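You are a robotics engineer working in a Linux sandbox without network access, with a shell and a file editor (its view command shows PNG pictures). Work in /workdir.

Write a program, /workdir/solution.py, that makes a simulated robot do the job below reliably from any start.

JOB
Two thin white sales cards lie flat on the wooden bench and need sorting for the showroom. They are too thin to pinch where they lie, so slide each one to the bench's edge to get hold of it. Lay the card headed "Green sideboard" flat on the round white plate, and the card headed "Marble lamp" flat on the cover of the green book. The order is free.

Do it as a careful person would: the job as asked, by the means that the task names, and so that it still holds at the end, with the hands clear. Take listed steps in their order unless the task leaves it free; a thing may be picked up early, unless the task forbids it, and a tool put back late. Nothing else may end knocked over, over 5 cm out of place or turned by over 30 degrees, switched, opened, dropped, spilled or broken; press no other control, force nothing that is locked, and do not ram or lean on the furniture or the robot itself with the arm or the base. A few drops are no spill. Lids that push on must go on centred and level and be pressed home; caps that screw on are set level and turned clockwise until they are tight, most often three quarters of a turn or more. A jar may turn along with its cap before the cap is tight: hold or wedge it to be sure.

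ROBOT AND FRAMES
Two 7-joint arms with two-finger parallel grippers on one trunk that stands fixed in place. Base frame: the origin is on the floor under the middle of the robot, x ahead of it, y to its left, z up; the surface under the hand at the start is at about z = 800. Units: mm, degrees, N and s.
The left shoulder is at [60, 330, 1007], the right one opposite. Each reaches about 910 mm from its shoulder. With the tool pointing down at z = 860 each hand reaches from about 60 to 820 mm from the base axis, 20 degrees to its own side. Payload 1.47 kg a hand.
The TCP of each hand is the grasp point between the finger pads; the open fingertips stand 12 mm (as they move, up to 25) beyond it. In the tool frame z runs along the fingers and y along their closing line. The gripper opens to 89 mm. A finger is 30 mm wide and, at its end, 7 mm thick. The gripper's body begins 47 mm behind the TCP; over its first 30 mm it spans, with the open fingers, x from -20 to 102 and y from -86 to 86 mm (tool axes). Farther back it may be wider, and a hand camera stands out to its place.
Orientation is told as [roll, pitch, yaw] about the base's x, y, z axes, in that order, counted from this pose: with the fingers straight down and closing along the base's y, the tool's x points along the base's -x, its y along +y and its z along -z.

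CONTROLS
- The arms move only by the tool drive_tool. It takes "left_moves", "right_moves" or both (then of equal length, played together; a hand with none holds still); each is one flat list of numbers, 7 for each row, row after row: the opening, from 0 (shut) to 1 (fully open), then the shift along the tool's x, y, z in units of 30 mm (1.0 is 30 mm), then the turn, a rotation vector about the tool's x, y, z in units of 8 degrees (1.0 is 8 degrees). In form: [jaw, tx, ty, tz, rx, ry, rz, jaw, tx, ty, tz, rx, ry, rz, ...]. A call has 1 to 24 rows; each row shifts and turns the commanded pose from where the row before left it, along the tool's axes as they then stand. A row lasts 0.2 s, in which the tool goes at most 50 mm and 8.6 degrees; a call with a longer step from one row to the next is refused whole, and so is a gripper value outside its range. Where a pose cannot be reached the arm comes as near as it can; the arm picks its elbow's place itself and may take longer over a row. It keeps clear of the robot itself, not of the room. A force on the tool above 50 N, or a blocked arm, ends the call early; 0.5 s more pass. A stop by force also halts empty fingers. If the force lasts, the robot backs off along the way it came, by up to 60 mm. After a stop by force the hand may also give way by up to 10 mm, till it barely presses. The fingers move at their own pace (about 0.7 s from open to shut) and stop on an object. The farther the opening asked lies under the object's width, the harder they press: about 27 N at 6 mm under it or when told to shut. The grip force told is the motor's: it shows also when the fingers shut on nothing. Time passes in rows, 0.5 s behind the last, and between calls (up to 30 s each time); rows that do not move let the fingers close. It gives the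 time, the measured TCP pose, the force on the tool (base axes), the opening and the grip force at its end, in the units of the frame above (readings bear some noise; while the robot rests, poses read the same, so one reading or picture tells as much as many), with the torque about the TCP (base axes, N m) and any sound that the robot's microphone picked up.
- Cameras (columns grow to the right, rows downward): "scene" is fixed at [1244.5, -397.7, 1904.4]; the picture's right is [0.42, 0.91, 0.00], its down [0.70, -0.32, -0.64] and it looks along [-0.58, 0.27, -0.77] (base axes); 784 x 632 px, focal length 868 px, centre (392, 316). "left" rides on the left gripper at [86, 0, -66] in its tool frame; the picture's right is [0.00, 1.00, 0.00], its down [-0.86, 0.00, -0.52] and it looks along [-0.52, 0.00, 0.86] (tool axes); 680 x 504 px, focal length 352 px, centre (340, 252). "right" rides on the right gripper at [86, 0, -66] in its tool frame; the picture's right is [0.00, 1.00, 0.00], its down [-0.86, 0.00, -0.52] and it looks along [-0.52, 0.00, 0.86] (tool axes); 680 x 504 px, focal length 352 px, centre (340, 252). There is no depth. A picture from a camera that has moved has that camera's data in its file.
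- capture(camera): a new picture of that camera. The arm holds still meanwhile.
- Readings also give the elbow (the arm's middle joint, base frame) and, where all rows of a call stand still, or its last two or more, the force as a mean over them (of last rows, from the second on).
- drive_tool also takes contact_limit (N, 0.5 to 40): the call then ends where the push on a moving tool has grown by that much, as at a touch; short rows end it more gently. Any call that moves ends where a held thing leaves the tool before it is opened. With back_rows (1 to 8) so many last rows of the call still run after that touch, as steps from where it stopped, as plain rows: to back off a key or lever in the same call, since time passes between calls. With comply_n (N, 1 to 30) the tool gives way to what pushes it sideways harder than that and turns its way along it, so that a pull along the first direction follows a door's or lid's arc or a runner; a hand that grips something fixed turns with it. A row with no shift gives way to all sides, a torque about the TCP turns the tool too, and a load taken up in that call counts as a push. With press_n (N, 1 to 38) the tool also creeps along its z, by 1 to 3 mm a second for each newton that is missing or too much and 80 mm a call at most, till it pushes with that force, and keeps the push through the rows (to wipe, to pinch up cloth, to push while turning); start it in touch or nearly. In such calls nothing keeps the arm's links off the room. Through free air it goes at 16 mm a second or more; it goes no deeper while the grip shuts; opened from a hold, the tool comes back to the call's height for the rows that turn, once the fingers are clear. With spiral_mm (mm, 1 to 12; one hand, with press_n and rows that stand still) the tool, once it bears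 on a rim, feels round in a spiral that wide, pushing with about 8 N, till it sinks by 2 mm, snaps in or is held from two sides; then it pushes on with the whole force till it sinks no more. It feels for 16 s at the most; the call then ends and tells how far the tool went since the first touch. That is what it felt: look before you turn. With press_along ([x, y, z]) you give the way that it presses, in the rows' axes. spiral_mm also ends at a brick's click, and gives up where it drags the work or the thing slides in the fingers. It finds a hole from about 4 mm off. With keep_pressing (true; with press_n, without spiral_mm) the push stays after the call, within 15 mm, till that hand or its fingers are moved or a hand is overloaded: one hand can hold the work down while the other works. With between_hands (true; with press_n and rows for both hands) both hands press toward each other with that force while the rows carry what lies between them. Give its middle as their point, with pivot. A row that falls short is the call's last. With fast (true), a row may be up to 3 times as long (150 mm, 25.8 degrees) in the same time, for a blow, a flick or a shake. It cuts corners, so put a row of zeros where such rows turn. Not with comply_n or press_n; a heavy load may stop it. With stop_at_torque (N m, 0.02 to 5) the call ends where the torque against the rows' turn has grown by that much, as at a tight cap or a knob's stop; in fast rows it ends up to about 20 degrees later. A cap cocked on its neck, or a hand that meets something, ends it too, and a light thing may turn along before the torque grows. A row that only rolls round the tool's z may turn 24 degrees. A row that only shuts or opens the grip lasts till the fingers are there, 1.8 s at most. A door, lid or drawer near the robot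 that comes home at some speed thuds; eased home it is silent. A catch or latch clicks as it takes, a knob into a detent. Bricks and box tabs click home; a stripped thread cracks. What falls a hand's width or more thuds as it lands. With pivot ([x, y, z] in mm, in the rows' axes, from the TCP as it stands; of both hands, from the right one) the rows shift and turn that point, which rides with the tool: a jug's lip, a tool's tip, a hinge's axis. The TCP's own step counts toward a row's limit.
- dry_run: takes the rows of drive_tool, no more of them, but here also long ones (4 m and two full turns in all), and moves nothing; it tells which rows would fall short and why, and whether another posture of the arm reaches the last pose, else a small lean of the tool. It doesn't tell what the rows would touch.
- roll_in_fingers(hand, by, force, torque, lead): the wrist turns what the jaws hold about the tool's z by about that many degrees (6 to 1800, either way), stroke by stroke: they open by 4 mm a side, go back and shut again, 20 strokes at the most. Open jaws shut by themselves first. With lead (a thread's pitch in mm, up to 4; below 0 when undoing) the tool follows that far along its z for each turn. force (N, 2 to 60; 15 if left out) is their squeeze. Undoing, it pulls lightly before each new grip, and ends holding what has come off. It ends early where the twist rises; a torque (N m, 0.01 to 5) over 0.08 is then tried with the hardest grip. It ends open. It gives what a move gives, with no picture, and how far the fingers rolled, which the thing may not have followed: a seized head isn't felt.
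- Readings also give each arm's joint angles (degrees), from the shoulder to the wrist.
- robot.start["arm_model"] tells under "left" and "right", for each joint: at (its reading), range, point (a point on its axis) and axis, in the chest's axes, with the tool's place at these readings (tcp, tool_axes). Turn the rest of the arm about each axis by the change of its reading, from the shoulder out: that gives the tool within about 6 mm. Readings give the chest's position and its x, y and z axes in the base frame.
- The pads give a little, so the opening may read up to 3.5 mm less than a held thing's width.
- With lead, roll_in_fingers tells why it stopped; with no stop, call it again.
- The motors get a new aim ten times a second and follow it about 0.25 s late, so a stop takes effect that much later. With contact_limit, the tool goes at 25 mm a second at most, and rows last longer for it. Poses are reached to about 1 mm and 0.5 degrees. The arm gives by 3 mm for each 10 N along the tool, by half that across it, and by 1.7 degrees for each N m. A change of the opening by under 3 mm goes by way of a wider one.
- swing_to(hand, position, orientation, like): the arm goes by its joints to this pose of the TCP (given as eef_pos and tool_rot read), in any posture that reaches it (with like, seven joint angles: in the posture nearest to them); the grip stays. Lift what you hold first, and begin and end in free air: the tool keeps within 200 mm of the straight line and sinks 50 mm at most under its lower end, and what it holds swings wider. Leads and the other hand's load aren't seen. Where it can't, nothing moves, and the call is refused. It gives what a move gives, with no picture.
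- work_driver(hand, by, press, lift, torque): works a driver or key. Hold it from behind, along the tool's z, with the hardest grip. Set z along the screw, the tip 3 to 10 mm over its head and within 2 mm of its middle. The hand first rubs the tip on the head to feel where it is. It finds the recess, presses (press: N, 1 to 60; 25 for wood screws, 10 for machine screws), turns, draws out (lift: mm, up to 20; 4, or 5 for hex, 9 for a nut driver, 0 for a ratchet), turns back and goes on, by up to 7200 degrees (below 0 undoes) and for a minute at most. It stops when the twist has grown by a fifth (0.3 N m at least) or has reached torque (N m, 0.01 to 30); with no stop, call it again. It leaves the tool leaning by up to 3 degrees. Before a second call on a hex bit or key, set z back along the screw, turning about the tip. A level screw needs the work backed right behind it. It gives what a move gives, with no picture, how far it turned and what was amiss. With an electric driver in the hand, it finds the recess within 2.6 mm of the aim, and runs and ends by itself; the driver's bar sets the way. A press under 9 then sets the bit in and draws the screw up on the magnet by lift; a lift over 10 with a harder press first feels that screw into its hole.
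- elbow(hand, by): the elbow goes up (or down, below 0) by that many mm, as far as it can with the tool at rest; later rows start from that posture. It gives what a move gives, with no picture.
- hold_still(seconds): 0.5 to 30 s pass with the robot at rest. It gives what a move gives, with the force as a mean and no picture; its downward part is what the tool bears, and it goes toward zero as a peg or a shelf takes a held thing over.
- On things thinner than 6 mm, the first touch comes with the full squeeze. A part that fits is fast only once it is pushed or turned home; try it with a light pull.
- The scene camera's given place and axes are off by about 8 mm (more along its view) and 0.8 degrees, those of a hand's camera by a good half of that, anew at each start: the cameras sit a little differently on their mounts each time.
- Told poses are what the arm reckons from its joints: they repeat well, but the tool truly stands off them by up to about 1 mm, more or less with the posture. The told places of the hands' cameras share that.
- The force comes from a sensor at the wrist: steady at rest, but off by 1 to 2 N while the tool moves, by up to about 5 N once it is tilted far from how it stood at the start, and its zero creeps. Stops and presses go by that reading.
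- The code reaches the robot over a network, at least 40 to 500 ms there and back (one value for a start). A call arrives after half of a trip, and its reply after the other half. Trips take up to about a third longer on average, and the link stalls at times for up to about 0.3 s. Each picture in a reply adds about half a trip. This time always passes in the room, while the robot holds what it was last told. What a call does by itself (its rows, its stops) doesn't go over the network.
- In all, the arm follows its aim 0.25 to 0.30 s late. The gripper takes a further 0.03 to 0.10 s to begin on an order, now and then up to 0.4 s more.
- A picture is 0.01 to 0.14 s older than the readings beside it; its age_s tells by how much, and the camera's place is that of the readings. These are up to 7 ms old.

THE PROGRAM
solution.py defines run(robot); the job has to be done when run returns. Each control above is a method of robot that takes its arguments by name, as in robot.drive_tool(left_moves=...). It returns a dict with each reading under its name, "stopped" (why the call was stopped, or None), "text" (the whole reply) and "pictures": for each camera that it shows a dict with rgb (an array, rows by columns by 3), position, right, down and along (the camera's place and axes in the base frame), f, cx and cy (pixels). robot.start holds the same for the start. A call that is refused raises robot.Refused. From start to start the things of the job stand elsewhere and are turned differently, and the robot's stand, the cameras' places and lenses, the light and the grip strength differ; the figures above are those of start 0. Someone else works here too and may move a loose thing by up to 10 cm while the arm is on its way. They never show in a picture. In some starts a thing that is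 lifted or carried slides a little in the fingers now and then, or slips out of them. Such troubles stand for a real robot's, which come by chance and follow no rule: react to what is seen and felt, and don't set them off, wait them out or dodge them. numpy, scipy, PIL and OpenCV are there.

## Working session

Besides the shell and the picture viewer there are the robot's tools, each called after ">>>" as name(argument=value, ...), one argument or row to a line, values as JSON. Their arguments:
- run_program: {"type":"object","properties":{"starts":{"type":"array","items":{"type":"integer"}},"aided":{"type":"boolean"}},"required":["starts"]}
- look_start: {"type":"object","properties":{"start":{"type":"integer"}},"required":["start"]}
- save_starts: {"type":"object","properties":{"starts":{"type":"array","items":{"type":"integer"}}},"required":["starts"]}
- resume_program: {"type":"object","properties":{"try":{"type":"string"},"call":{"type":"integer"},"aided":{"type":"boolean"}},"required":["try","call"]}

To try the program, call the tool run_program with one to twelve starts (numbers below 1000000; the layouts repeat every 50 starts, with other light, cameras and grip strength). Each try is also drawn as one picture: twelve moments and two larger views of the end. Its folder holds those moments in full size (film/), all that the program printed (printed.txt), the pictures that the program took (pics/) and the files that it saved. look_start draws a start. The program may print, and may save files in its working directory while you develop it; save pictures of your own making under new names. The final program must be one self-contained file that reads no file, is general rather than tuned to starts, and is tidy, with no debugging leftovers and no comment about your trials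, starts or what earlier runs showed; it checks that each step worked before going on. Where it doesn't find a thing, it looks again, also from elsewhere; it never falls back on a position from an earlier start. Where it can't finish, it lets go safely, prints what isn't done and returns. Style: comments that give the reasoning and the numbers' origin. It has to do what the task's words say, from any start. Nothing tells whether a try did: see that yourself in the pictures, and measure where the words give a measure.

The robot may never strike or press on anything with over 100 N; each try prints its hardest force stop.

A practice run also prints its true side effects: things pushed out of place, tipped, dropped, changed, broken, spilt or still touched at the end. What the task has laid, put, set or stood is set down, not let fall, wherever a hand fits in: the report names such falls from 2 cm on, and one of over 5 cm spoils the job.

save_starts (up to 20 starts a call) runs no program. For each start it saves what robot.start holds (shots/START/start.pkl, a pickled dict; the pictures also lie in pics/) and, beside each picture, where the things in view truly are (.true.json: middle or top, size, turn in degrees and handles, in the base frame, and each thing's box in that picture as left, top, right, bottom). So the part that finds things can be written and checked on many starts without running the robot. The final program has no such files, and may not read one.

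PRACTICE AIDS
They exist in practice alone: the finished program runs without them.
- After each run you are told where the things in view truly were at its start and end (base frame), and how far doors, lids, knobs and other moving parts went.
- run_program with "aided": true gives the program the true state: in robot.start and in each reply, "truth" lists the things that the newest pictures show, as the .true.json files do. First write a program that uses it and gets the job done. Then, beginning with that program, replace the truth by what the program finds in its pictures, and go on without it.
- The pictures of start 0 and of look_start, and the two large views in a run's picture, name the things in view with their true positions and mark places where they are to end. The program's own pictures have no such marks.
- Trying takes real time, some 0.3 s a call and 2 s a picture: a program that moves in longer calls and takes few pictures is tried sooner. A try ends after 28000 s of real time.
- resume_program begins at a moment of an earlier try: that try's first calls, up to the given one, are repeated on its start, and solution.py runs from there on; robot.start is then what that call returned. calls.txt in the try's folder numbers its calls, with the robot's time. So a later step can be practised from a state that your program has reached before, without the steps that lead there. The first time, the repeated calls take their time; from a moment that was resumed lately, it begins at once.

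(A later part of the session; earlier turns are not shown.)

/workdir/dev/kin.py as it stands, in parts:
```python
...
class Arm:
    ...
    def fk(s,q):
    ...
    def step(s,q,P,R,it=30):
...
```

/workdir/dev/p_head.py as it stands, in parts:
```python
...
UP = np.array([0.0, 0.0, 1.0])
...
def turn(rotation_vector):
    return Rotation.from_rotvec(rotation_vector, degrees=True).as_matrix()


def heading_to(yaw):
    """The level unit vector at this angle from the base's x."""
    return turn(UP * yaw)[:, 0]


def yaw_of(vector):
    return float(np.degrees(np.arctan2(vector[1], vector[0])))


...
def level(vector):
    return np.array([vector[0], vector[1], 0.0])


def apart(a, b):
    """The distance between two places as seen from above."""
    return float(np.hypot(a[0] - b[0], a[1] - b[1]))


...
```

```bash
cd /workdir && cat > dev/t_carry.py <<'EOF'
import sys; sys.path.insert(0,'dev')
import kin
exec(open('dev/p_head.py').read())
def camera_on_top(pitch, yaw):
    return turn(UP * yaw) @ turn([0, pitch, 0]) @ np.array([[0.0, 0, 1], [0, -1, 0], [1, 0, 0]])
jl=lambda p,y: camera_on_top(p,y)@turn(UP*90)
L=kin.Arm('left'); R=kin.Arm('right')
np.set_printoptions(precision=0,suppress=True,linewidth=200)
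def path(a,q,P,Rm,log,n=12):
    p,r,_,_=a.fk(q); rv=kin.Rot.from_matrix(Rm@r.T).as_rotvec()
    for i in range(1,n+1):
        q=a.step(q,p+(np.array(P)-p)*i/n,kin.Rot.from_rotvec(rv*i/n).as_matrix()@r); log.append(q)
    return q
for edge,py in ((270,122),(270,105),(370,122)):
  q0=L.step([57,3,33,169,-90,82,82],np.array([edge+21.,py,857]),jl(8,0))
  for tgt,dy in (((611,421),35),((560,450),35),((560,290),35),((630,327),35),((700,200),35),((750,90),20),((600,-20),20),((600,-20),70)):
    tgt=np.array([*tgt,878.]); s=yaw_of(tgt-[60,330,0]); yaw=min(s+dy,max(45,s+20))
    over=tgt-heading_to(yaw)*28; out=[]
    for mode in (0,1):
        at=L.fk(q0)[0]; share=min(1,60/apart(at,over)); log=[]
        y1=yaw*share if mode==0 else max(yaw,0)
        q=path(L,q0,over+level(at-over)*(1-share),jl(28,y1),log)
        q=path(L,q,over,jl(28,yaw),log); log=np.array(log)
        out.append(f"q4max {log[:,3].max():.0f} q6 {log[:,5].min():.0f}..{log[:,5].max():.0f} q5 {log[:,4].min():.0f} q {q} el {L.fk(q)[3][3]}")
    print(edge,py,tgt[:2],f'yaw {yaw:.0f}','\n     ',out[0],'\n     ',out[1])
EOF
python3 dev/t_carry.py
```

```text
270 122 [611. 421.] yaw 44 
      q4max 174 q6 42..81 q5 -113 q [  18.   11.  -14.  135. -107.   42.   53.] el [ 165.  309. 1285.] 
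      q4max 167 q6 43..83 q5 -107 q [  14.   11.  -10.  135. -107.   43.   53.] el [ 165.  313. 1285.]
270 122 [560. 450.] yaw 45 
      q4max 176 q6 42..81 q5 -116 q [  17.    3.  -17.  144. -113.   42.   56.] el [ 128.  325. 1297.] 
      q4max 167 q6 43..83 q5 -113 q [  13.    3.  -12.  144. -113.   43.   56.] el [ 128.  326. 1297.]
270 122 [560. 290.] yaw 30 
      q4max 172 q6 46..81 q5 -108 q [  26.    2.   -5.  146. -107.   46.   55.] el [ 120.  306. 1298.] 
      q4max 167 q6 46..82 q5 -107 q [  24.    2.   -2.  146. -107.   46.   55.] el [ 120.  307. 1298.]
270 122 [630. 327.] yaw 35 
      q4max 173 q6 42..81 q5 -112 q [  22.   13.   -9.  132. -107.   42.   52.] el [ 169.  295. 1282.] 
      q4max 167 q6 43..82 q5 -107 q [  19.   12.   -5.  132. -107.   43.   52.] el [ 170.  298. 1282.]
270 122 [700. 200.] yaw 24 
      q4max 171 q6 40..81 q5 -112 q [  25.   24.   -3.  115. -104.   40.   45.] el [ 214.  262. 1252.] 
      q4max 167 q6 41..82 q5 -105 q [  23.   24.   -1.  115. -105.   41.   45.] el [ 216.  266. 1252.]
270 122 [750.  90.] yaw 1 
      q4max 170 q6 23..81 q5 -127 q [  24.   33.   -3.  100. -123.   23.   47.] el [ 248.  248. 1222.] 
      q4max 170 q6 23..81 q5 -127 q [  24.   33.   -3.  100. -123.   23.   47.] el [ 248.  248. 1222.]
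270 122 [600. -20.] yaw -13 
      q4max 169 q6 30..81 q5 -131 q [  33.   20.    5.  121. -131.   30.   55.] el [ 183.  245. 1264.] 
      q4max 169 q6 30..81 q5 -131 q [  32.   20.    5.  121. -131.   30.   55.] el [ 183.  246. 1264.]
270 122 [600. -20.] yaw 37 
      q4max 168 q6 54..82 q5 -90 q [ 44.  42.  13.  89. -74.  78.  38.] el [ 219.  159. 1192.] 
      q4max 166 q6 77..83 q5 -87 q [ 43.  42.  14.  89. -75.  79.  38.] el [ 222.  161. 1191.]
270 105 [611. 421.] yaw 44 
      q4max 172 q6 42..83 q5 -112 q [  17.   11.  -13.  135. -107.   42.   53.] el [ 165.  310. 1285.] 
      q4max 164 q6 43..84 q5 -107 q [  13.   11.   -9.  135. -107.   43.   53.] el [ 165.  314. 1285.]
270 105 [560. 450.] yaw 45 
      q4max 174 q6 43..83 q5 -115 q [  16.    3.  -16.  144. -113.   43.   56.] el [ 128.  325. 1297.] 
      q4max 164 q6 43..84 q5 -113 q [  12.    3.  -12.  144. -113.   43.   56.] el [ 128.  326. 1297.]
270 105 [560. 290.] yaw 30 
      q4max 170 q6 46..83 q5 -108 q [  25.    2.   -4.  146. -107.   46.   55.] el [ 120.  306. 1298.] 
      q4max 164 q6 46..84 q5 -107 q [  23.    2.   -2.  146. -107.   46.   55.] el [ 120.  307. 1298.]
270 105 [630. 327.] yaw 35 
      q4max 170 q6 42..83 q5 -111 q [  21.   13.   -8.  132. -107.   42.   52.] el [ 169.  296. 1282.] 
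      q4max 164 q6 43..84 q5 -107 q [  18.   12.   -5.  132. -107.   43.   52.] el [ 170.  299. 1282.]
270 105 [700. 200.] yaw 24 
      q4max 168 q6 40..83 q5 -111 q [  24.   24.   -2.  115. -105.   40.   45.] el [ 215.  263. 1252.] 
      q4max 164 q6 41..83 q5 -105 q [  22.   24.    0.  115. -105.   41.   45.] el [ 216.  267. 1252.]
270 105 [750.  90.] yaw 1 
      q4max 167 q6 24..82 q5 -127 q [  23.   33.   -2.  100. -123.   24.   47.] el [ 249.  250. 1223.] 
      q4max 167 q6 24..83 q5 -126 q [  23.   33.   -1.  100. -123.   24.   47.] el [ 249.  250. 1223.]
270 105 [600. -20.] yaw -13 
      q4max 166 q6 31..83 q5 -131 q [  32.   20.    6.  121. -131.   31.   55.] el [ 184.  246. 1264.] 
      q4max 166 q6 31..83 q5 -131 q [  32.   20.    6.  121. -131.   31.   55.] el [ 184.  247. 1264.]
270 105 [600. -20.] yaw 37 
      q4max 165 q6 56..83 q5 -90 q [ 44.  42.  13.  89. -75.  79.  38.] el [ 220.  160. 1192.] 
      q4max 163 q6 78..84 q5 -87 q [ 43.  42.  15.  89. -75.  79.  38.] el [ 223.  162. 1191.]
370 122 [611. 421.] yaw 44 
      q4max 165 q6 43..77 q5 -116 q [  15.   11.  -11.  135. -107.   43.   53.] el [ 165.  312. 1285.] 
      q4max 162 q6 43..78 q5 -112 q [  13.   11.   -9.  135. -107.   43.   53.] el [ 165.  314. 1285.]
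370 122 [560. 450.] yaw 45 
      q4max 165 q6 43..77 q5 -116 q [  13.    3.  -13.  144. -113.   43.   56.] el [ 128.  326. 1297.] 
      q4max 163 q6 43..78 q5 -113 q [  12.    3.  -11.  144. -113.   43.   56.] el [ 128.  326. 1297.]
370 122 [560. 290.] yaw 30 
      q4max 164 q6 44..77 q5 -116 q [  23.    2.   -2.  146. -107.   46.   55.] el [ 120.  307. 1298.] 
      q4max 163 q6 46..77 q5 -113 q [  22.    2.   -1.  146. -107.   46.   55.] el [ 120.  307. 1298.]
370 122 [630. 327.] yaw 35 
      q4max 164 q6 43..77 q5 -117 q [  19.   12.   -6.  132. -107.   43.   52.] el [ 170.  297. 1282.] 
      q4max 163 q6 43..77 q5 -113 q [  18.   12.   -4.  132. -107.   43.   52.] el [ 170.  299. 1282.]
370 122 [700. 200.] yaw 24 
      q4max 164 q6 40..77 q5 -118 q [  23.   24.   -1.  115. -105.   40.   45.] el [ 216.  265. 1252.] 
      q4max 163 q6 41..77 q5 -114 q [  22.   24.    0.  115. -105.   41.   45.] el [ 216.  267. 1252.]
370 122 [750.  90.] yaw 1 
      q4max 164 q6 24..77 q5 -128 q [  22.   33.   -0.  100. -123.   24.   47.] el [ 250.  252. 1223.] 
      q4max 164 q6 24..77 q5 -127 q [  22.   33.   -0.  100. -123.   24.   47.] el [ 250.  252. 1223.]
370 122 [600. -20.] yaw -13 
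      q4max 164 q6 31..77 q5 -131 q [  31.   20.    7.  121. -131.   31.   55.] el [ 185.  248. 1264.] 
      q4max 163 q6 31..77 q5 -131 q [  31.   20.    8.  121. -131.   31.   55.] el [ 185.  248. 1264.]
370 122 [600. -20.] yaw 37 
      q4max 163 q6 51..79 q5 -115 q [ 44.  42.  13.  89. -75.  79.  38.] el [ 220.  160. 1192.] 
      q4max 162 q6 72..79 q5 -112 q [ 43.  42.  15.  89. -75.  79.  38.] el [ 222.  162. 1191.]
```

```bash
cd /workdir; ls; ls dev; wc -l dev/p_*.py
```

```text
dev
pics
runs
shots
solution.py
start0
a.jpg
bands.pkl
build.sh
e1.py
e2.py
e3.py
e4.py
e5.py
e6.py
e7.py
ed.py
geo.py
good_026.py
good_031.py
k2.py
kin.py
lib0.py
m1.jpg
m2.jpg
m_G.png
m_M.png
mont.py
off.sh
old1
old2
p_dbg.py
p_head.py
p_job.py
p_move.py
p_see.py
rep.py
res.py
rp.py
sheet.py
story.py
summ.py
t_b2.py
t_b3.py
t_b4.py
t_bands.py
t_carry.py
t_edge.py
t_layers.py
t_lean.py
t_lean2.py
t_one.py
t_plate.py
t_rest.py
t_see.py
x_drop.py
x_off.py
x_probe.py
x_res.py
   53 dev/p_dbg.py
   91 dev/p_head.py
  616 dev/p_job.py
  153 dev/p_move.py
  302 dev/p_see.py
 1215 total
```

```bash
cd /workdir; cat dev/p_head.py; cat dev/p_move.py
```

```text
"""Sort two sales cards: slide each to the bench's edge, pinch it there and lay it on its place.

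For each card:
  1. The shut fingertips press on it and drag it till about 30 mm of it stand out over the edge.
  2. The hand turns nearly level, feels for the bench's front with its lower finger and pinches the card.
  3. The other hand's camera watches from above (a hand's own camera sees a held card edge-on) and
     measures the card in the fingers and the plate or book under it.
  4. The card's far end is set down first; the near end then slides down the lower finger.
After each card, and after any trouble, everything is looked for anew and the next step chosen from that.

Units: mm, degrees, N; base frame unless said otherwise.
"""
from collections import namedtuple
from itertools import cycle

import cv2
import numpy as np
from scipy.optimize import least_squares
from scipy.spatial.transform import Rotation

JOBS = {"Green sideboard": "plate", "Marble lamp": "book"}

# The things' sizes, measured in the pictures.
BENCH_Z = 800.0                      # as the task gives it; refined by sight and by touch
EDGE_RADIUS = 6.0                    # the rounding between the bench's top and its front
CARD = np.array([63.5, 38.0])        # half sizes: a 5 x 3 inch card
CARD_BORDER = CARD - 3.8             # the dark line printed round its face
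HEADING_FROM_MIDDLE = 26.1           # a heading stands this far toward one long side, centred
HEADING = {"Green sideboard": (42.6, 4.0), "Marble lamp": (37.2, 5.7)}  # half sizes of its print
BOOK = np.array([100.0, 70.0])       # half sizes of the cover
PLATE_RADIUS = 99.0
TOP = {"book": 28.0, "plate": 20.0}  # the cover and the rim over the bench
REST = {"book": 28.0, "plate": 9.5}  # a laid card over the bench; on the plate its corners lie on the slope

UP = np.array([0.0, 0.0, 1.0])

# A place and three axes (the columns). A card's axes: along its length, across it, out of its face.
Pose = namedtuple("Pose", "at axes")


class Trouble(Exception):
    """A step did not work; the hands withdraw and everything is looked for again."""


def turn(rotation_vector):
    return Rotation.from_rotvec(rotation_vector, degrees=True).as_matrix()


def heading_to(yaw):
    """The level unit vector at this angle from the base's x."""
    return turn(UP * yaw)[:, 0]


def yaw_of(vector):
    return float(np.degrees(np.arctan2(vector[1], vector[0])))


def tilt_of(pose):
    return float(np.degrees(np.arccos(min(1.0, abs(pose.axes[2, 2])))))


def level(vector):
    return np.array([vector[0], vector[1], 0.0])


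def apart(a, b):
    """The distance between two places as seen from above."""
    return float(np.hypot(a[0] - b[0], a[1] - b[1]))


def place(pose, points):
    """Points given in a pose's own plane, in the base frame."""
    return pose.at + points @ pose.axes[:, :2].T


def rectangle(half, spacing):
    """Points along a rectangle's sides, clear of its corners, and their outward normals."""
    points, normals = [], []
    for normal in np.array([(1.0, 0.0), (0.0, 1.0), (-1.0, 0.0), (0.0, -1.0)]):
        along = np.array([-normal[1], normal[0]])
        reach = abs(along @ half) - 3
        for step in np.linspace(-reach, reach, int(2 * reach / spacing) + 1):
            points.append(normal * half + along * step)
            normals.append(normal)
    return np.array(points), np.array(normals)


def corners(pose, half=CARD):
    return place(pose, half * np.array([(1, 1), (-1, 1), (-1, -1), (1, -1)]))


# ---------------------------------------------------------------- moving

TIP = 24.7                            # the fingertips beyond the TCP, shut or nearly; felt on the bench
FULL_GAP = 89.0
CAMERA = np.array([86.0, 0.0, -66.0])  # in the tool's axes; it looks 31 degrees toward the fingers
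POINTING_DOWN = np.diag([-1.0, 1.0, -1.0])  # the tool's axes at roll, pitch and yaw 0

# The arm keeps its elbow near where it finds it. From this posture (camera on the hand's far side) every
# joint stays well inside its range through dragging, pinching and laying down; it is the same for both arms.
REST_JOINTS = [44.0, -53.0, -29.0, 127.0, -30.0, 83.0, 21.0]


def camera_on_top(pitch, yaw):
    """Tool axes: pointing toward yaw, so far below level, the fingers side by side and the camera above."""
    return turn(UP * yaw) @ turn([0, pitch, 0]) @ np.array([[0.0, 0, 1], [0, -1, 0], [1, 0, 0]])


class Arm:
    """One arm: straight moves, touching, dragging and looking."""

    def __init__(self, robot, name, readings):
        self.robot, self.name, self.readings = robot, name, readings
        self.side = 1 if name == "left" else -1
        self.shoulder = np.array([60.0, 330.0 * self.side, 1007.0])
        self.gap = FULL_GAP
        self.held = None  # the pose of a pinched card in the tool's axes
        self.wood = wood_tone(robot.start["pictures"][name]["rgb"])
        self.mount = np.zeros(6)
        # High and to its own side, out of the other arm's way.
        self.rest = Pose(np.array([390.0, 380.0 * self.side, 1150.0]), camera_on_top(70, 0))

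    @property
    def pose(self):
        angles = self.readings[self.name + "_tool_rot"]
        return Pose(np.array(self.readings[self.name + "_eef_pos"], float),
                    Rotation.from_euler("xyz", angles, degrees=True).as_matrix() @ POINTING_DOWN)

    def bearing(self, point):
        return yaw_of(point - self.shoulder)

    def jaws_level(self, pitch, yaw):
        """Tool axes with one finger above the other and the camera toward the robot's middle."""
        return camera_on_top(pitch, yaw) @ turn(UP * 90 * self.side)

    def face_up(self, axes):
        """With the jaws level: the normal of the pads' plane that points upward."""
        return -self.side * axes[:, 1]

    def rows(self, goals, step, turn_step):
        """drive_tool rows along straight lines from the present pose through the goals."""
        rows, (at, axes) = [], self.pose
        for goal in goals:
            shift = goal.at - at
            spin = Rotation.from_matrix(axes.T @ goal.axes).as_rotvec(degrees=True)
            count = int(np.ceil(max(np.linalg.norm(shift) / step, np.linalg.norm(spin) / turn_step, 1)))
            for _ in range(count):
                rows.append([self.gap / FULL_GAP, *(shift @ axes / count / 30), *(spin / count / 8)])
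                axes = axes @ turn(spin / count)
            at = goal.at
        return rows

    def moves(self, rows):
        return {self.name + "_moves": [float(value) for row in rows for value in row]}

    def drive(self, rows, **options):
        """Plays rows, 24 to a call. Gives why they were stopped, or None."""
        for first in range(0, len(rows), 24):
            reply = self.robot.drive_tool(**self.moves(rows[first:first + 24]), **options)
            self.readings.update(reply)
            if reply["stopped"]:
                return reply["stopped"]
        return None

    def can_reach(self, *goals):
        return "every row is in reach" in self.robot.dry_run(**self.moves(self.rows(goals, 200, 40)[:24]))["text"]

    def move(self, *goals, step=45.0, turn_step=8.0, touch=None):
        """Goes through the goals. With touch (N) it stops at a touch, and tells whether there was one."""
        options = {"contact_limit": touch} if touch else {}
        stopped = self.drive(self.rows(goals, step, turn_step), **options)
        if stopped and "held thing left" in stopped:
            if self.held:
                self.held = None
                raise Trouble("the card slipped out of the fingers")
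            stopped = self.drive(self.rows(goals[-1:], step, turn_step), **options)
        if stopped and touch and "changed by as much as was asked" in stopped:
            return True
        if stopped:
            raise Trouble(f"the {self.name} arm was {stopped}")
        off_turn = Rotation.from_matrix(self.pose.axes.T @ goals[-1].axes).magnitude()
        if np.linalg.norm(self.pose.at - goals[-1].at) > 6 or np.degrees(off_turn) > 4:
            raise Trouble(f"the {self.name} arm fell short of {goals[-1].at.round()}")
        return False

    def lift(self, height):
        """Rises from whatever it touches. After a press the arm springs some mm, so the end is not checked."""
        at, axes = self.pose
        self.drive(self.rows([Pose(at + UP * 12, axes)], 4, 8)
                   + self.rows([Pose(at + UP * max(height - 12, 0), axes)], 30, 8))

    def set_gap(self, gap):
        self.gap = gap
        return self.drive([[gap / FULL_GAP] + [0.0] * 6] * 3)

    def drag(self, by, force):
        """With the fingertips on a card, presses and moves by so much. Tells whether it went all the way.

        The card creeps under the fingertips, the more the faster they go: with 8 N at 9 mm/s it lags by 3 %.
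        Its friction (4 N) bends the arm back by 3 mm, so the rows go that much farther and return. Should a
        fingertip catch, the limit ends the pull; at this pace the stop's delay adds only 15 N."""
        still = [[0.0] * 7]
        self.drive(still * 6, press_n=force)
        at, axes = self.pose
        rows = self.rows([Pose(at + by + by / np.linalg.norm(by) * 3, axes), Pose(at + by, axes)], 1.8, 8)
        return not self.drive(rows + still, press_n=force, contact_limit=12)

    def park(self):
        """Goes to the rest pose, and back into the rest posture if the elbow has wandered."""
        joints = self.name + "_joint angles"
        if np.linalg.norm(self.pose.at - self.rest.at) > 5:
            self.gap = FULL_GAP
            # A camera on the hand's near side is left there: the swing takes it round the way the wrist allows.
            facing = self.pose.axes[:, 0] @ self.rest.axes[:, 0] > -0.5
            goal = self.rest if facing else Pose(self.rest.at, self.pose.axes)
            # Wherever this ends, it is higher than it began; the swing does the rest.
            self.drive(self.rows([goal], 45, 8))
        if np.abs(np.subtract(self.readings[joints], REST_JOINTS)).max() > 15:
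            angles = Rotation.from_matrix(self.rest.axes @ POINTING_DOWN).as_euler("xyz", degrees=True)
            self.readings.update(self.robot.swing_to(
                hand=self.name, position=self.rest.at.tolist(), orientation=angles.tolist(), like=REST_JOINTS))

    def view(self):
        return View(self.robot.capture(camera=self.name)["pictures"][self.name], self.wood, self.mount)

    def vantage(self, point, height, back, yaw):
        """The tool's pose that has the camera so high over a point and so far back from it, facing yaw.

        The point then shows 8 degrees above the picture's middle, clear of the fingers."""
        axes = camera_on_top(np.degrees(np.arctan2(height, back)) - 31 + 8, yaw)
        return Pose(point + UP * height - heading_to(yaw) * back - axes @ CAMERA, axes)

    def go_to_see(self, point, height, back=0.0, yaw=None):
        """Takes the camera over a point; where that is out of reach, to as near as it gets."""
        yaw = self.bearing(point) if yaw is None else yaw
        for more in (0, 60, -60, 120, -120, 200):
            goal = self.vantage(point, height, back + more, yaw)
            if self.can_reach(goal):
                self.gap = FULL_GAP
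                self.move(goal)
                return
        raise Trouble(f"the {self.name} camera cannot get over {point.round()}")
```

```bash
cd /workdir; sed -n 1,330p dev/p_job.py
```

```text
# ---------------------------------------------------------------- the job

CARD_RIM = np.vstack([rectangle(CARD, 4.0)[0], CARD * np.array([(1, 1), (-1, 1), (-1, -1), (1, -1)])])
FINGER_HALF_WIDTH = 15.0
OVERHANG = 30.0      # of the card's middle line: the pads are 38 mm long
STAYS_ON = 14.0      # the card's middle stays this far inside the edge: its rounding and thrice the error of sight
DRAG_FORCE = 8.0     # on a card on the bench
LIGHT_FORCE = 4.0    # on a card on the plate or the book: about their own weight, too little to tip or shift them
PRESS_BEHIND = 12.0  # the fingertips press this far beyond the card's middle, so they stay over the bench
PINCH_GAP = 22.0     # the opening round a card
PINCH_PITCH = 8.0    # as level as the arm gets over the robot's own stand when the bench is at its nearest
RAMP_PITCH = 46.0    # steep enough for the card to slide off the pad and the knuckle to clear the plate's rim
KNUCKLE = (42.5, 61.5)  # the gripper's lowest point at that opening: behind and below the TCP; felt on the bench

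# Where along the edge a hand can pinch, counted toward its own side, with a cost in mm of dragging. Farther
# out its own shoulder is in the way and in the middle the robot's mast; beyond that it reaches across.
PINCH_SPOTS = [(105, 0), (88, 15), (122, 15), (-90, 300), (-120, 300)]

# Where to look for things whose place is not known: the front of the bench, its back, then in between and aside.
SEARCH_POINTS = [(420, 150), (420, -150), (660, 230), (660, -130), (450, 330), (450, -330), (440, 20),
                 (660, 40), (660, 400), (660, -330), (540, 150), (540, -150)]


def outside_by(kind, pose, points):
    """How far points lie outside a thing, seen from above; below 0 inside it."""
    local = (points - pose.at) @ turn(UP * yaw_of(pose.axes[:, 0]))[:, :2]
    if kind == "plate":
        return np.linalg.norm(local, axis=-1) - PLATE_RADIUS
    beyond = abs(local) - (BOOK if kind == "book" else CARD)
    return np.linalg.norm(np.maximum(beyond, 0), axis=-1) + np.minimum(beyond.max(axis=-1), 0)


def stands_out(card, direction, width):
    """How far a card reaches from its middle in a direction, within a band so wide to each side."""
    rim = place(card, CARD_RIM) - card.at
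    return (rim @ direction)[abs(rim @ np.cross(card.axes[:, 2], direction)) <= width].max()


class Job:
    def __init__(self, robot):
        self.robot = robot
        readings = dict(robot.start)
        self.left, self.right = Arm(robot, "left", readings), Arm(robot, "right", readings)
        self.bench = BENCH_Z
        self.edge = None
        self.things = {}  # poses by heading, "plate" and "book"
        self.calibrated = set()
        self.attempts = dict.fromkeys(JOBS, 0)
        self.carrying = None  # the heading of the card last taken up
        self.laid = set()     # the headings last seen where they belong

    def other(self, arm):
        return self.right if arm is self.left else self.left

    def arm_for(self, point):
        return self.left if point[1] > 0 else self.right

    def carrier(self, name):
        """The hand that lays a card: each serves the place that lies more to its side."""
        between = (self.things["plate"].at[1] + self.things["book"].at[1]) / 2
        return self.left if self.things[JOBS[name]].at[1] > between else self.right

    def plane(self, point, height):
        return Pose(np.array([point[0], point[1], self.bench + height]), np.eye(3))

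    # ------------------------------------------------------------ finding things

    def look(self, point, height, arm=None, back=40.0, yaw=None):
        """A picture from above a point of the bench, with the other hand out of the way."""
        arm = arm or self.arm_for(point)
        self.other(arm).park()
        arm.go_to_see(self.plane(point, 0).at, height, back, yaw)
        return arm.view()

    def lying_cards(self, view, point, half):
        """The cards round a point, on the bench or on something, by heading (None: could not be read)."""
        # On the plate one end of a card's border may be lost in the slope, which leaves three quarters of it.
        fits = detect(view, "card", [self.plane(point, 3), self.plane(point, 22)], (half, half), 0.6)
        return {read_heading(view, f.pose): f for f in reversed(fits)}

    def leaning_cards(self, view, point):
        """The same for cards that lean steeply on the plate's rim or on a side of the book near a point."""
        planes = []
        for kind in TOP.keys() & self.things.keys():
            thing = self.things[kind]
            for spot, normal in zip(*(every[::15] for every in OUTLINES[kind])):
                if apart(place(thing, spot), point) < 140:
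                    hinge = np.cross(UP, thing.axes[:, :2] @ normal)
                    planes += [Pose(place(thing, spot), turn(hinge * tilt)) for tilt in (22, 33, 44)]
        return {read_heading(view, f.pose): f for f in reversed(detect(view, "card", planes, (120, 120), 0.6))}

    def find_place(self, view, kind, point, half, least):
        fits = detect(view, kind, [self.plane(point, TOP[kind])], (half, half), least)
        return fits[0].pose if fits else None

    def survey(self):
        """Looks for everything anew: where it was last seen, then at card-like glimpses, then all over.

        A card that is not found is left out, so that the other one can still be done."""
        wanted = [*sorted(JOBS, key=lambda name: name != self.carrying), *TOP]
        last_seen, found, glimpses = dict(self.things), {}, []
        search = list(SEARCH_POINTS)
        backs = cycle((40, -50, 130))  # a lamp's glare on a card moves off it with the camera
        for _ in range(len(search) + 10):
            missing = [name for name in wanted if name not in found]
            if not missing and self.edge:
                break
            hint = next((name for name in missing if name in last_seen), None)
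            if hint:
                point, height, back = last_seen.pop(hint).at, 320, 40
            elif glimpses and any(name in JOBS for name in missing):
                point, height, back = glimpses.pop(), 240, next(backs)
            elif search:
                point, height, back = search.pop(0), 340, 40
            else:
                break
            view = self.look(point, height, back=back, yaw=0)
            cards = self.lying_cards(view, point, 330)
            if self.carrying in missing and self.carrying not in cards:
                cards.update(self.leaning_cards(view, point))
            for name, card in cards.items():
                # A card that is partly hidden at the picture's margin gets a look of its own.
                if name and (card.seen > 0.8 or apart(card.pose.at, point) < 60):
                    found.setdefault(name, card.pose)
                elif name not in found and all(apart(card.pose.at, found[key].at) > 40 for key in JOBS if key in found):
                    glimpses.append(card.pose.at)
            for kind in TOP:
                # A card may hide part of the outline; right where the thing was, half of it is proof enough.
                pose = None if kind in found else self.find_place(view, kind, point, 330, 0.5 if kind == hint else 0.75)
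                if pose:
                    found[kind] = pose
            self.edge = self.edge or find_edge(view, self.plane((point[0] - 80, point[1]), 0), (160, 280))
        lost = [kind for kind in TOP if kind not in found] + ["bench's edge"] * (not self.edge)
        self.things = {**self.things, **found} if lost else found
        if lost:
            raise Trouble("not found: the " + ", the ".join(lost))

    def calibrate(self, arm, cards):
        """Measures how a camera sits on its mount, from the nearest of these cards seen from three directions."""
        point = min(cards, key=lambda card: apart(card.at, arm.shoulder)).at
        sightings = []
        for height, back, swing in ((330, 40, 0), (200, -100, 40), (200, -100, -40)):
            view = self.look(point, height, arm, back, arm.bearing(point) + swing)
            fits = detect(view, "card", [self.plane(point, 0)], (110, 110), 0.8)
            if not fits:
                raise Trouble("a card is no longer where it was")
            sightings.append((view, fits[0]))
        solved = solve_mount(sightings)
        if not solved:
            raise Trouble("three views of a card disagree")
        arm.mount, card = solved
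        self.bench, self.edge = float(card.at[2]), None
        self.calibrated.add(arm)

    # ------------------------------------------------------------ judging

    def room(self, name, points, kinds=None):
        """How far points are from the things other than the named card."""
        return np.min([outside_by(kind, pose, points) for kind, pose in self.things.items()
                       if kind != name and (kinds is None or kind in kinds)], axis=0)

    def lies_on_bench(self, name):
        card = self.things[name]
        if self.room(name, place(card, CARD_RIM), TOP).min() > 3:
            return True
        # A corner can lie under the plate's rim; a card that leans on the plate or the book tilts by over 8 degrees.
        return tilt_of(card) < 5 and self.room(name, card.at, TOP) > 0

    def is_laid(self, name):
        """Whether a card lies flat in the middle of its plate or book."""
        card, kind = self.things[name], JOBS[name]
        off = apart(card.at, self.things[kind].at)
        over = outside_by(kind, self.things[kind], corners(card)).max()
        # 13 mm off its middle, the plate's slope tilts a card by 5 degrees. Across the book a card barely fits.
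        centred = off < 13 if kind == "plate" else over < -1 or off < 5
        return centred and tilt_of(card) < 8

    # ------------------------------------------------------------ sliding

    def on_edge(self, y):
        sideways = self.edge.axes[:, 1]
        return self.edge.at + sideways * (y - self.edge.at[1]) / sideways[1]

    def brink(self, card, along):
        """Where a card's middle has to be for the pinch, at this y on the edge."""
        inward = self.edge.axes[:, 0]
        return self.on_edge(along) + inward * max(STAYS_ON, stands_out(card, -inward, 2.5) - OVERHANG)

    def route(self, name):
        """The cheapest way for a card to the edge, straight or by one bend, that touches nothing on the bench.

        Gives (cost, bends, y on the edge), or None."""
        card = self.things[name]
        rim = (np.vstack([place(card, CARD_RIM[::3]), corners(card)]) - card.at) * [1, 1, 0]
        needed = min(12.0, self.room(name, card.at + rim).min() - 1)

        def free(start, end):
            way = np.linspace(start, end, int(apart(start, end) / 8) + 2)
            return self.room(name, way[:, None] + rim).min() >= needed

        bends = [self.edge.at + self.edge.axes @ (inward, y - self.edge.at[1], 0)
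                 for inward in range(40, 330, 30) for y in range(-450, 451, 30)]
        options = []
        for spot, cost in PINCH_SPOTS:
            along = spot * self.carrier(name).side
            end = self.brink(card, along)
            if self.room(name, end + rim).min() >= 10:
                options.append((cost + apart(card.at, end), [], along, end))
                options += [(cost + 30 + apart(card.at, b) + apart(b, end), [b], along, end) for b in bends]
        for cost, way, along, end in sorted(options, key=lambda option: option[0]):
            stops = [card.at, *way, end]
            if all(free(a, b) for a, b in zip(stops, stops[1:])):
                return cost, way, along
        return None

    def come_over(self, name):
        """Brings the nearer hand over a card and makes sure that it is still there. Gives that hand."""
        planned = self.things[name]
        arm = self.arm_for(planned.at)
        fits = detect(self.look(planned.at, 220, arm, 0, 0), "card", [planned], (100, 100), 0.55)
        if not fits or apart(fits[0].pose.at, planned.at) > 10:
            raise Trouble(f'"{name}" is not where it was')
        self.things[name] = fits[0].pose
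        return arm

    def far_in(self, point):
        """Whether a hand's camera, standing out 100 mm, would come near the tall things at the bench's back."""
        return (point - self.edge.at) @ self.edge.axes[:, 0] > 280

    def press_on(self, arm, card, offset, axes):
        """Sets the shut fingertips on a card, beside its middle by an offset."""
        spot = card.at + offset
        spot[2] -= offset @ card.axes[:, 2] / card.axes[2, 2]
        above = np.array([spot[0], spot[1], max(spot[2] + 15, self.bench + TOP["book"] + 12) + TIP])
        if arm.pose.at[2] < above[2] - 3:
            arm.lift(above[2] - arm.pose.at[2])
        arm.gap = 0.0
        arm.move(Pose(above, axes))
        if not arm.move(Pose(spot + UP * (TIP - 10), axes), step=5, touch=3):
            raise Trouble("the fingertips found no card under them")
        if abs(arm.pose.at[2] - TIP - spot[2]) > 8:
            raise Trouble("the fingertips met something other than the card")

    def slide(self, name, stops, offset, force):
        """Drags a card through the stops, each a function from its pose to (where to, whether it is there).

        Between the pulls the dragging hand's own camera checks where the card has got to."""
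        arm = self.come_over(name)
        card = self.things[name]
        # The camera looks back at the edge, or from the side where there is no room for it.
        axes = camera_on_top(90, -80 * arm.side if self.far_in(card.at) else 0)
        self.press_on(arm, card, offset, axes)
        for _ in range(24):
            view = arm.view()
            fits = detect(view, "card", [card], (110, 110), 0.45)
            if not fits or apart(fits[0].pose.at, card.at) > 22:
                raise Trouble(f'"{name}" is not under the fingertips')
            self.things[name] = card = fits[0].pose
            near_edge = self.on_edge(card.at[1])
            if apart(card.at, near_edge) < 70:
                # Seen in the same picture as the card, the edge shares any error with it.
                edge = find_edge(view, Pose(near_edge, self.edge.axes), (16, 130))
                if edge and abs((edge.at - near_edge) @ self.edge.axes[:, 0]) < 5:
                    self.edge = Pose(edge.at, self.edge.axes)
            while stops and stops[0](card)[1]:
                stops = stops[1:]
            if not stops:
                arm.lift(95)
                return
            if apart(arm.pose.at, card.at + offset) > 9:
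                self.press_on(arm, card, offset, axes)
                continue
            pull = level(stops[0](card)[0] - card.at)
            start = arm.pose.at
            unhindered = arm.drag(pull * min(1.0, 80 / np.linalg.norm(pull)), force)
            card = Pose(card.at + level(arm.pose.at - start), card.axes)
            if not unhindered:
                self.press_on(arm, card, offset, axes)
        raise Trouble(f'"{name}" does not follow the fingertips')

    def slide_to_edge(self, name, bends, along):
        def at_brink(card):
            goal = self.brink(card, along)
            across, aside, _ = (goal - card.at) @ self.edge.axes
            return goal, -4 < across < 2 and abs(aside) < 9

        # A line fitted elsewhere may be several mm off here, so the edge is measured where the card will cross it.
        spot = self.on_edge(along)
        view = self.look(spot + self.edge.axes[:, 0] * 50, 280, self.arm_for(self.things[name].at), 0, 0)
        edge = find_edge(view, Pose(spot, self.edge.axes), (30, 220))
        if not edge:
            raise Trouble("the bench's edge cannot be made out")
        self.edge = edge
        stops = [lambda card, bend=bend: (bend, apart(card.at, bend) < 8) for bend in bends]
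        self.slide(name, stops + [at_brink], self.edge.axes[:, 0] * PRESS_BEHIND, DRAG_FORCE)

    def push(self, name, kind):
        """Pushes a card that leans on the book or the plate's rim down its own slope, by its raised end.

        Pressing would wedge it: on 15 degrees or more the fingertips only slide down its face."""
        arm = self.come_over(name)
        card, thing = self.things[name], self.things[kind]
        down = heading_to(yaw_of(card.axes[:, 2]))
        if down @ (card.at - thing.at) < 0:
            raise Trouble(f'"{name}" does not lean away from the {kind}')
        # The shut fingers are 14 mm thick; they come down 8 mm behind the card and pass 2.5 mm over the thing.
        start = card.at - down * (stands_out(card, -down, FINGER_HALF_WIDTH + 5) + 15)
        line = np.linspace(start, card.at, 80)
        end = line[abs(outside_by(kind, thing, line)).argmin()]
        start[2] = end[2] = self.bench + TOP[kind] + 2.5 + TIP
        # Their flat side leads, with the camera toward the bench's back only if there is room for it.
        yaws = [(yaw_of(down) + 180 + quarter) % 360 - 180 for quarter in (-90, 90)]
        yaws = [yaw for yaw in yaws if abs(yaw) > 60 or not self.far_in(start)]
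        axes = camera_on_top(90, min(yaws, key=lambda yaw: abs(yaw + 30 * arm.side)))
        above = Pose(np.append(start[:2], corners(card)[:, 2].max() + 15 + TIP), axes)
        arm.gap = 0.0
        arm.move(above)
        if arm.move(Pose(start, axes), Pose(end, axes), step=5, touch=3):
            raise Trouble(f'the fingertips met something on their way to push "{name}"')
        # The last few mm, too low to be pushed, are dragged off: right over its support the card is not wedged.
        arm.move(Pose(end - UP * 6, axes), step=2, touch=2)
        arm.drag(down * 35, LIGHT_FORCE)
        arm.lift(95)

    def free_place(self, name, near, axes):
        """The place on the front of the bench nearest to a point at which a card so turned has room."""
        rim = CARD_RIM @ axes[:, :2].T * [1, 1, 0]
        places = [self.edge.at + self.edge.axes @ (inward, y - self.edge.at[1], 0)
                  for inward in range(90, 330, 20) for y in range(-300, 401, 20)]
        return min(places, key=lambda p: apart(p, near) + 1000 * max(0.0, 20 - self.room(name, p + rim).min()))
```

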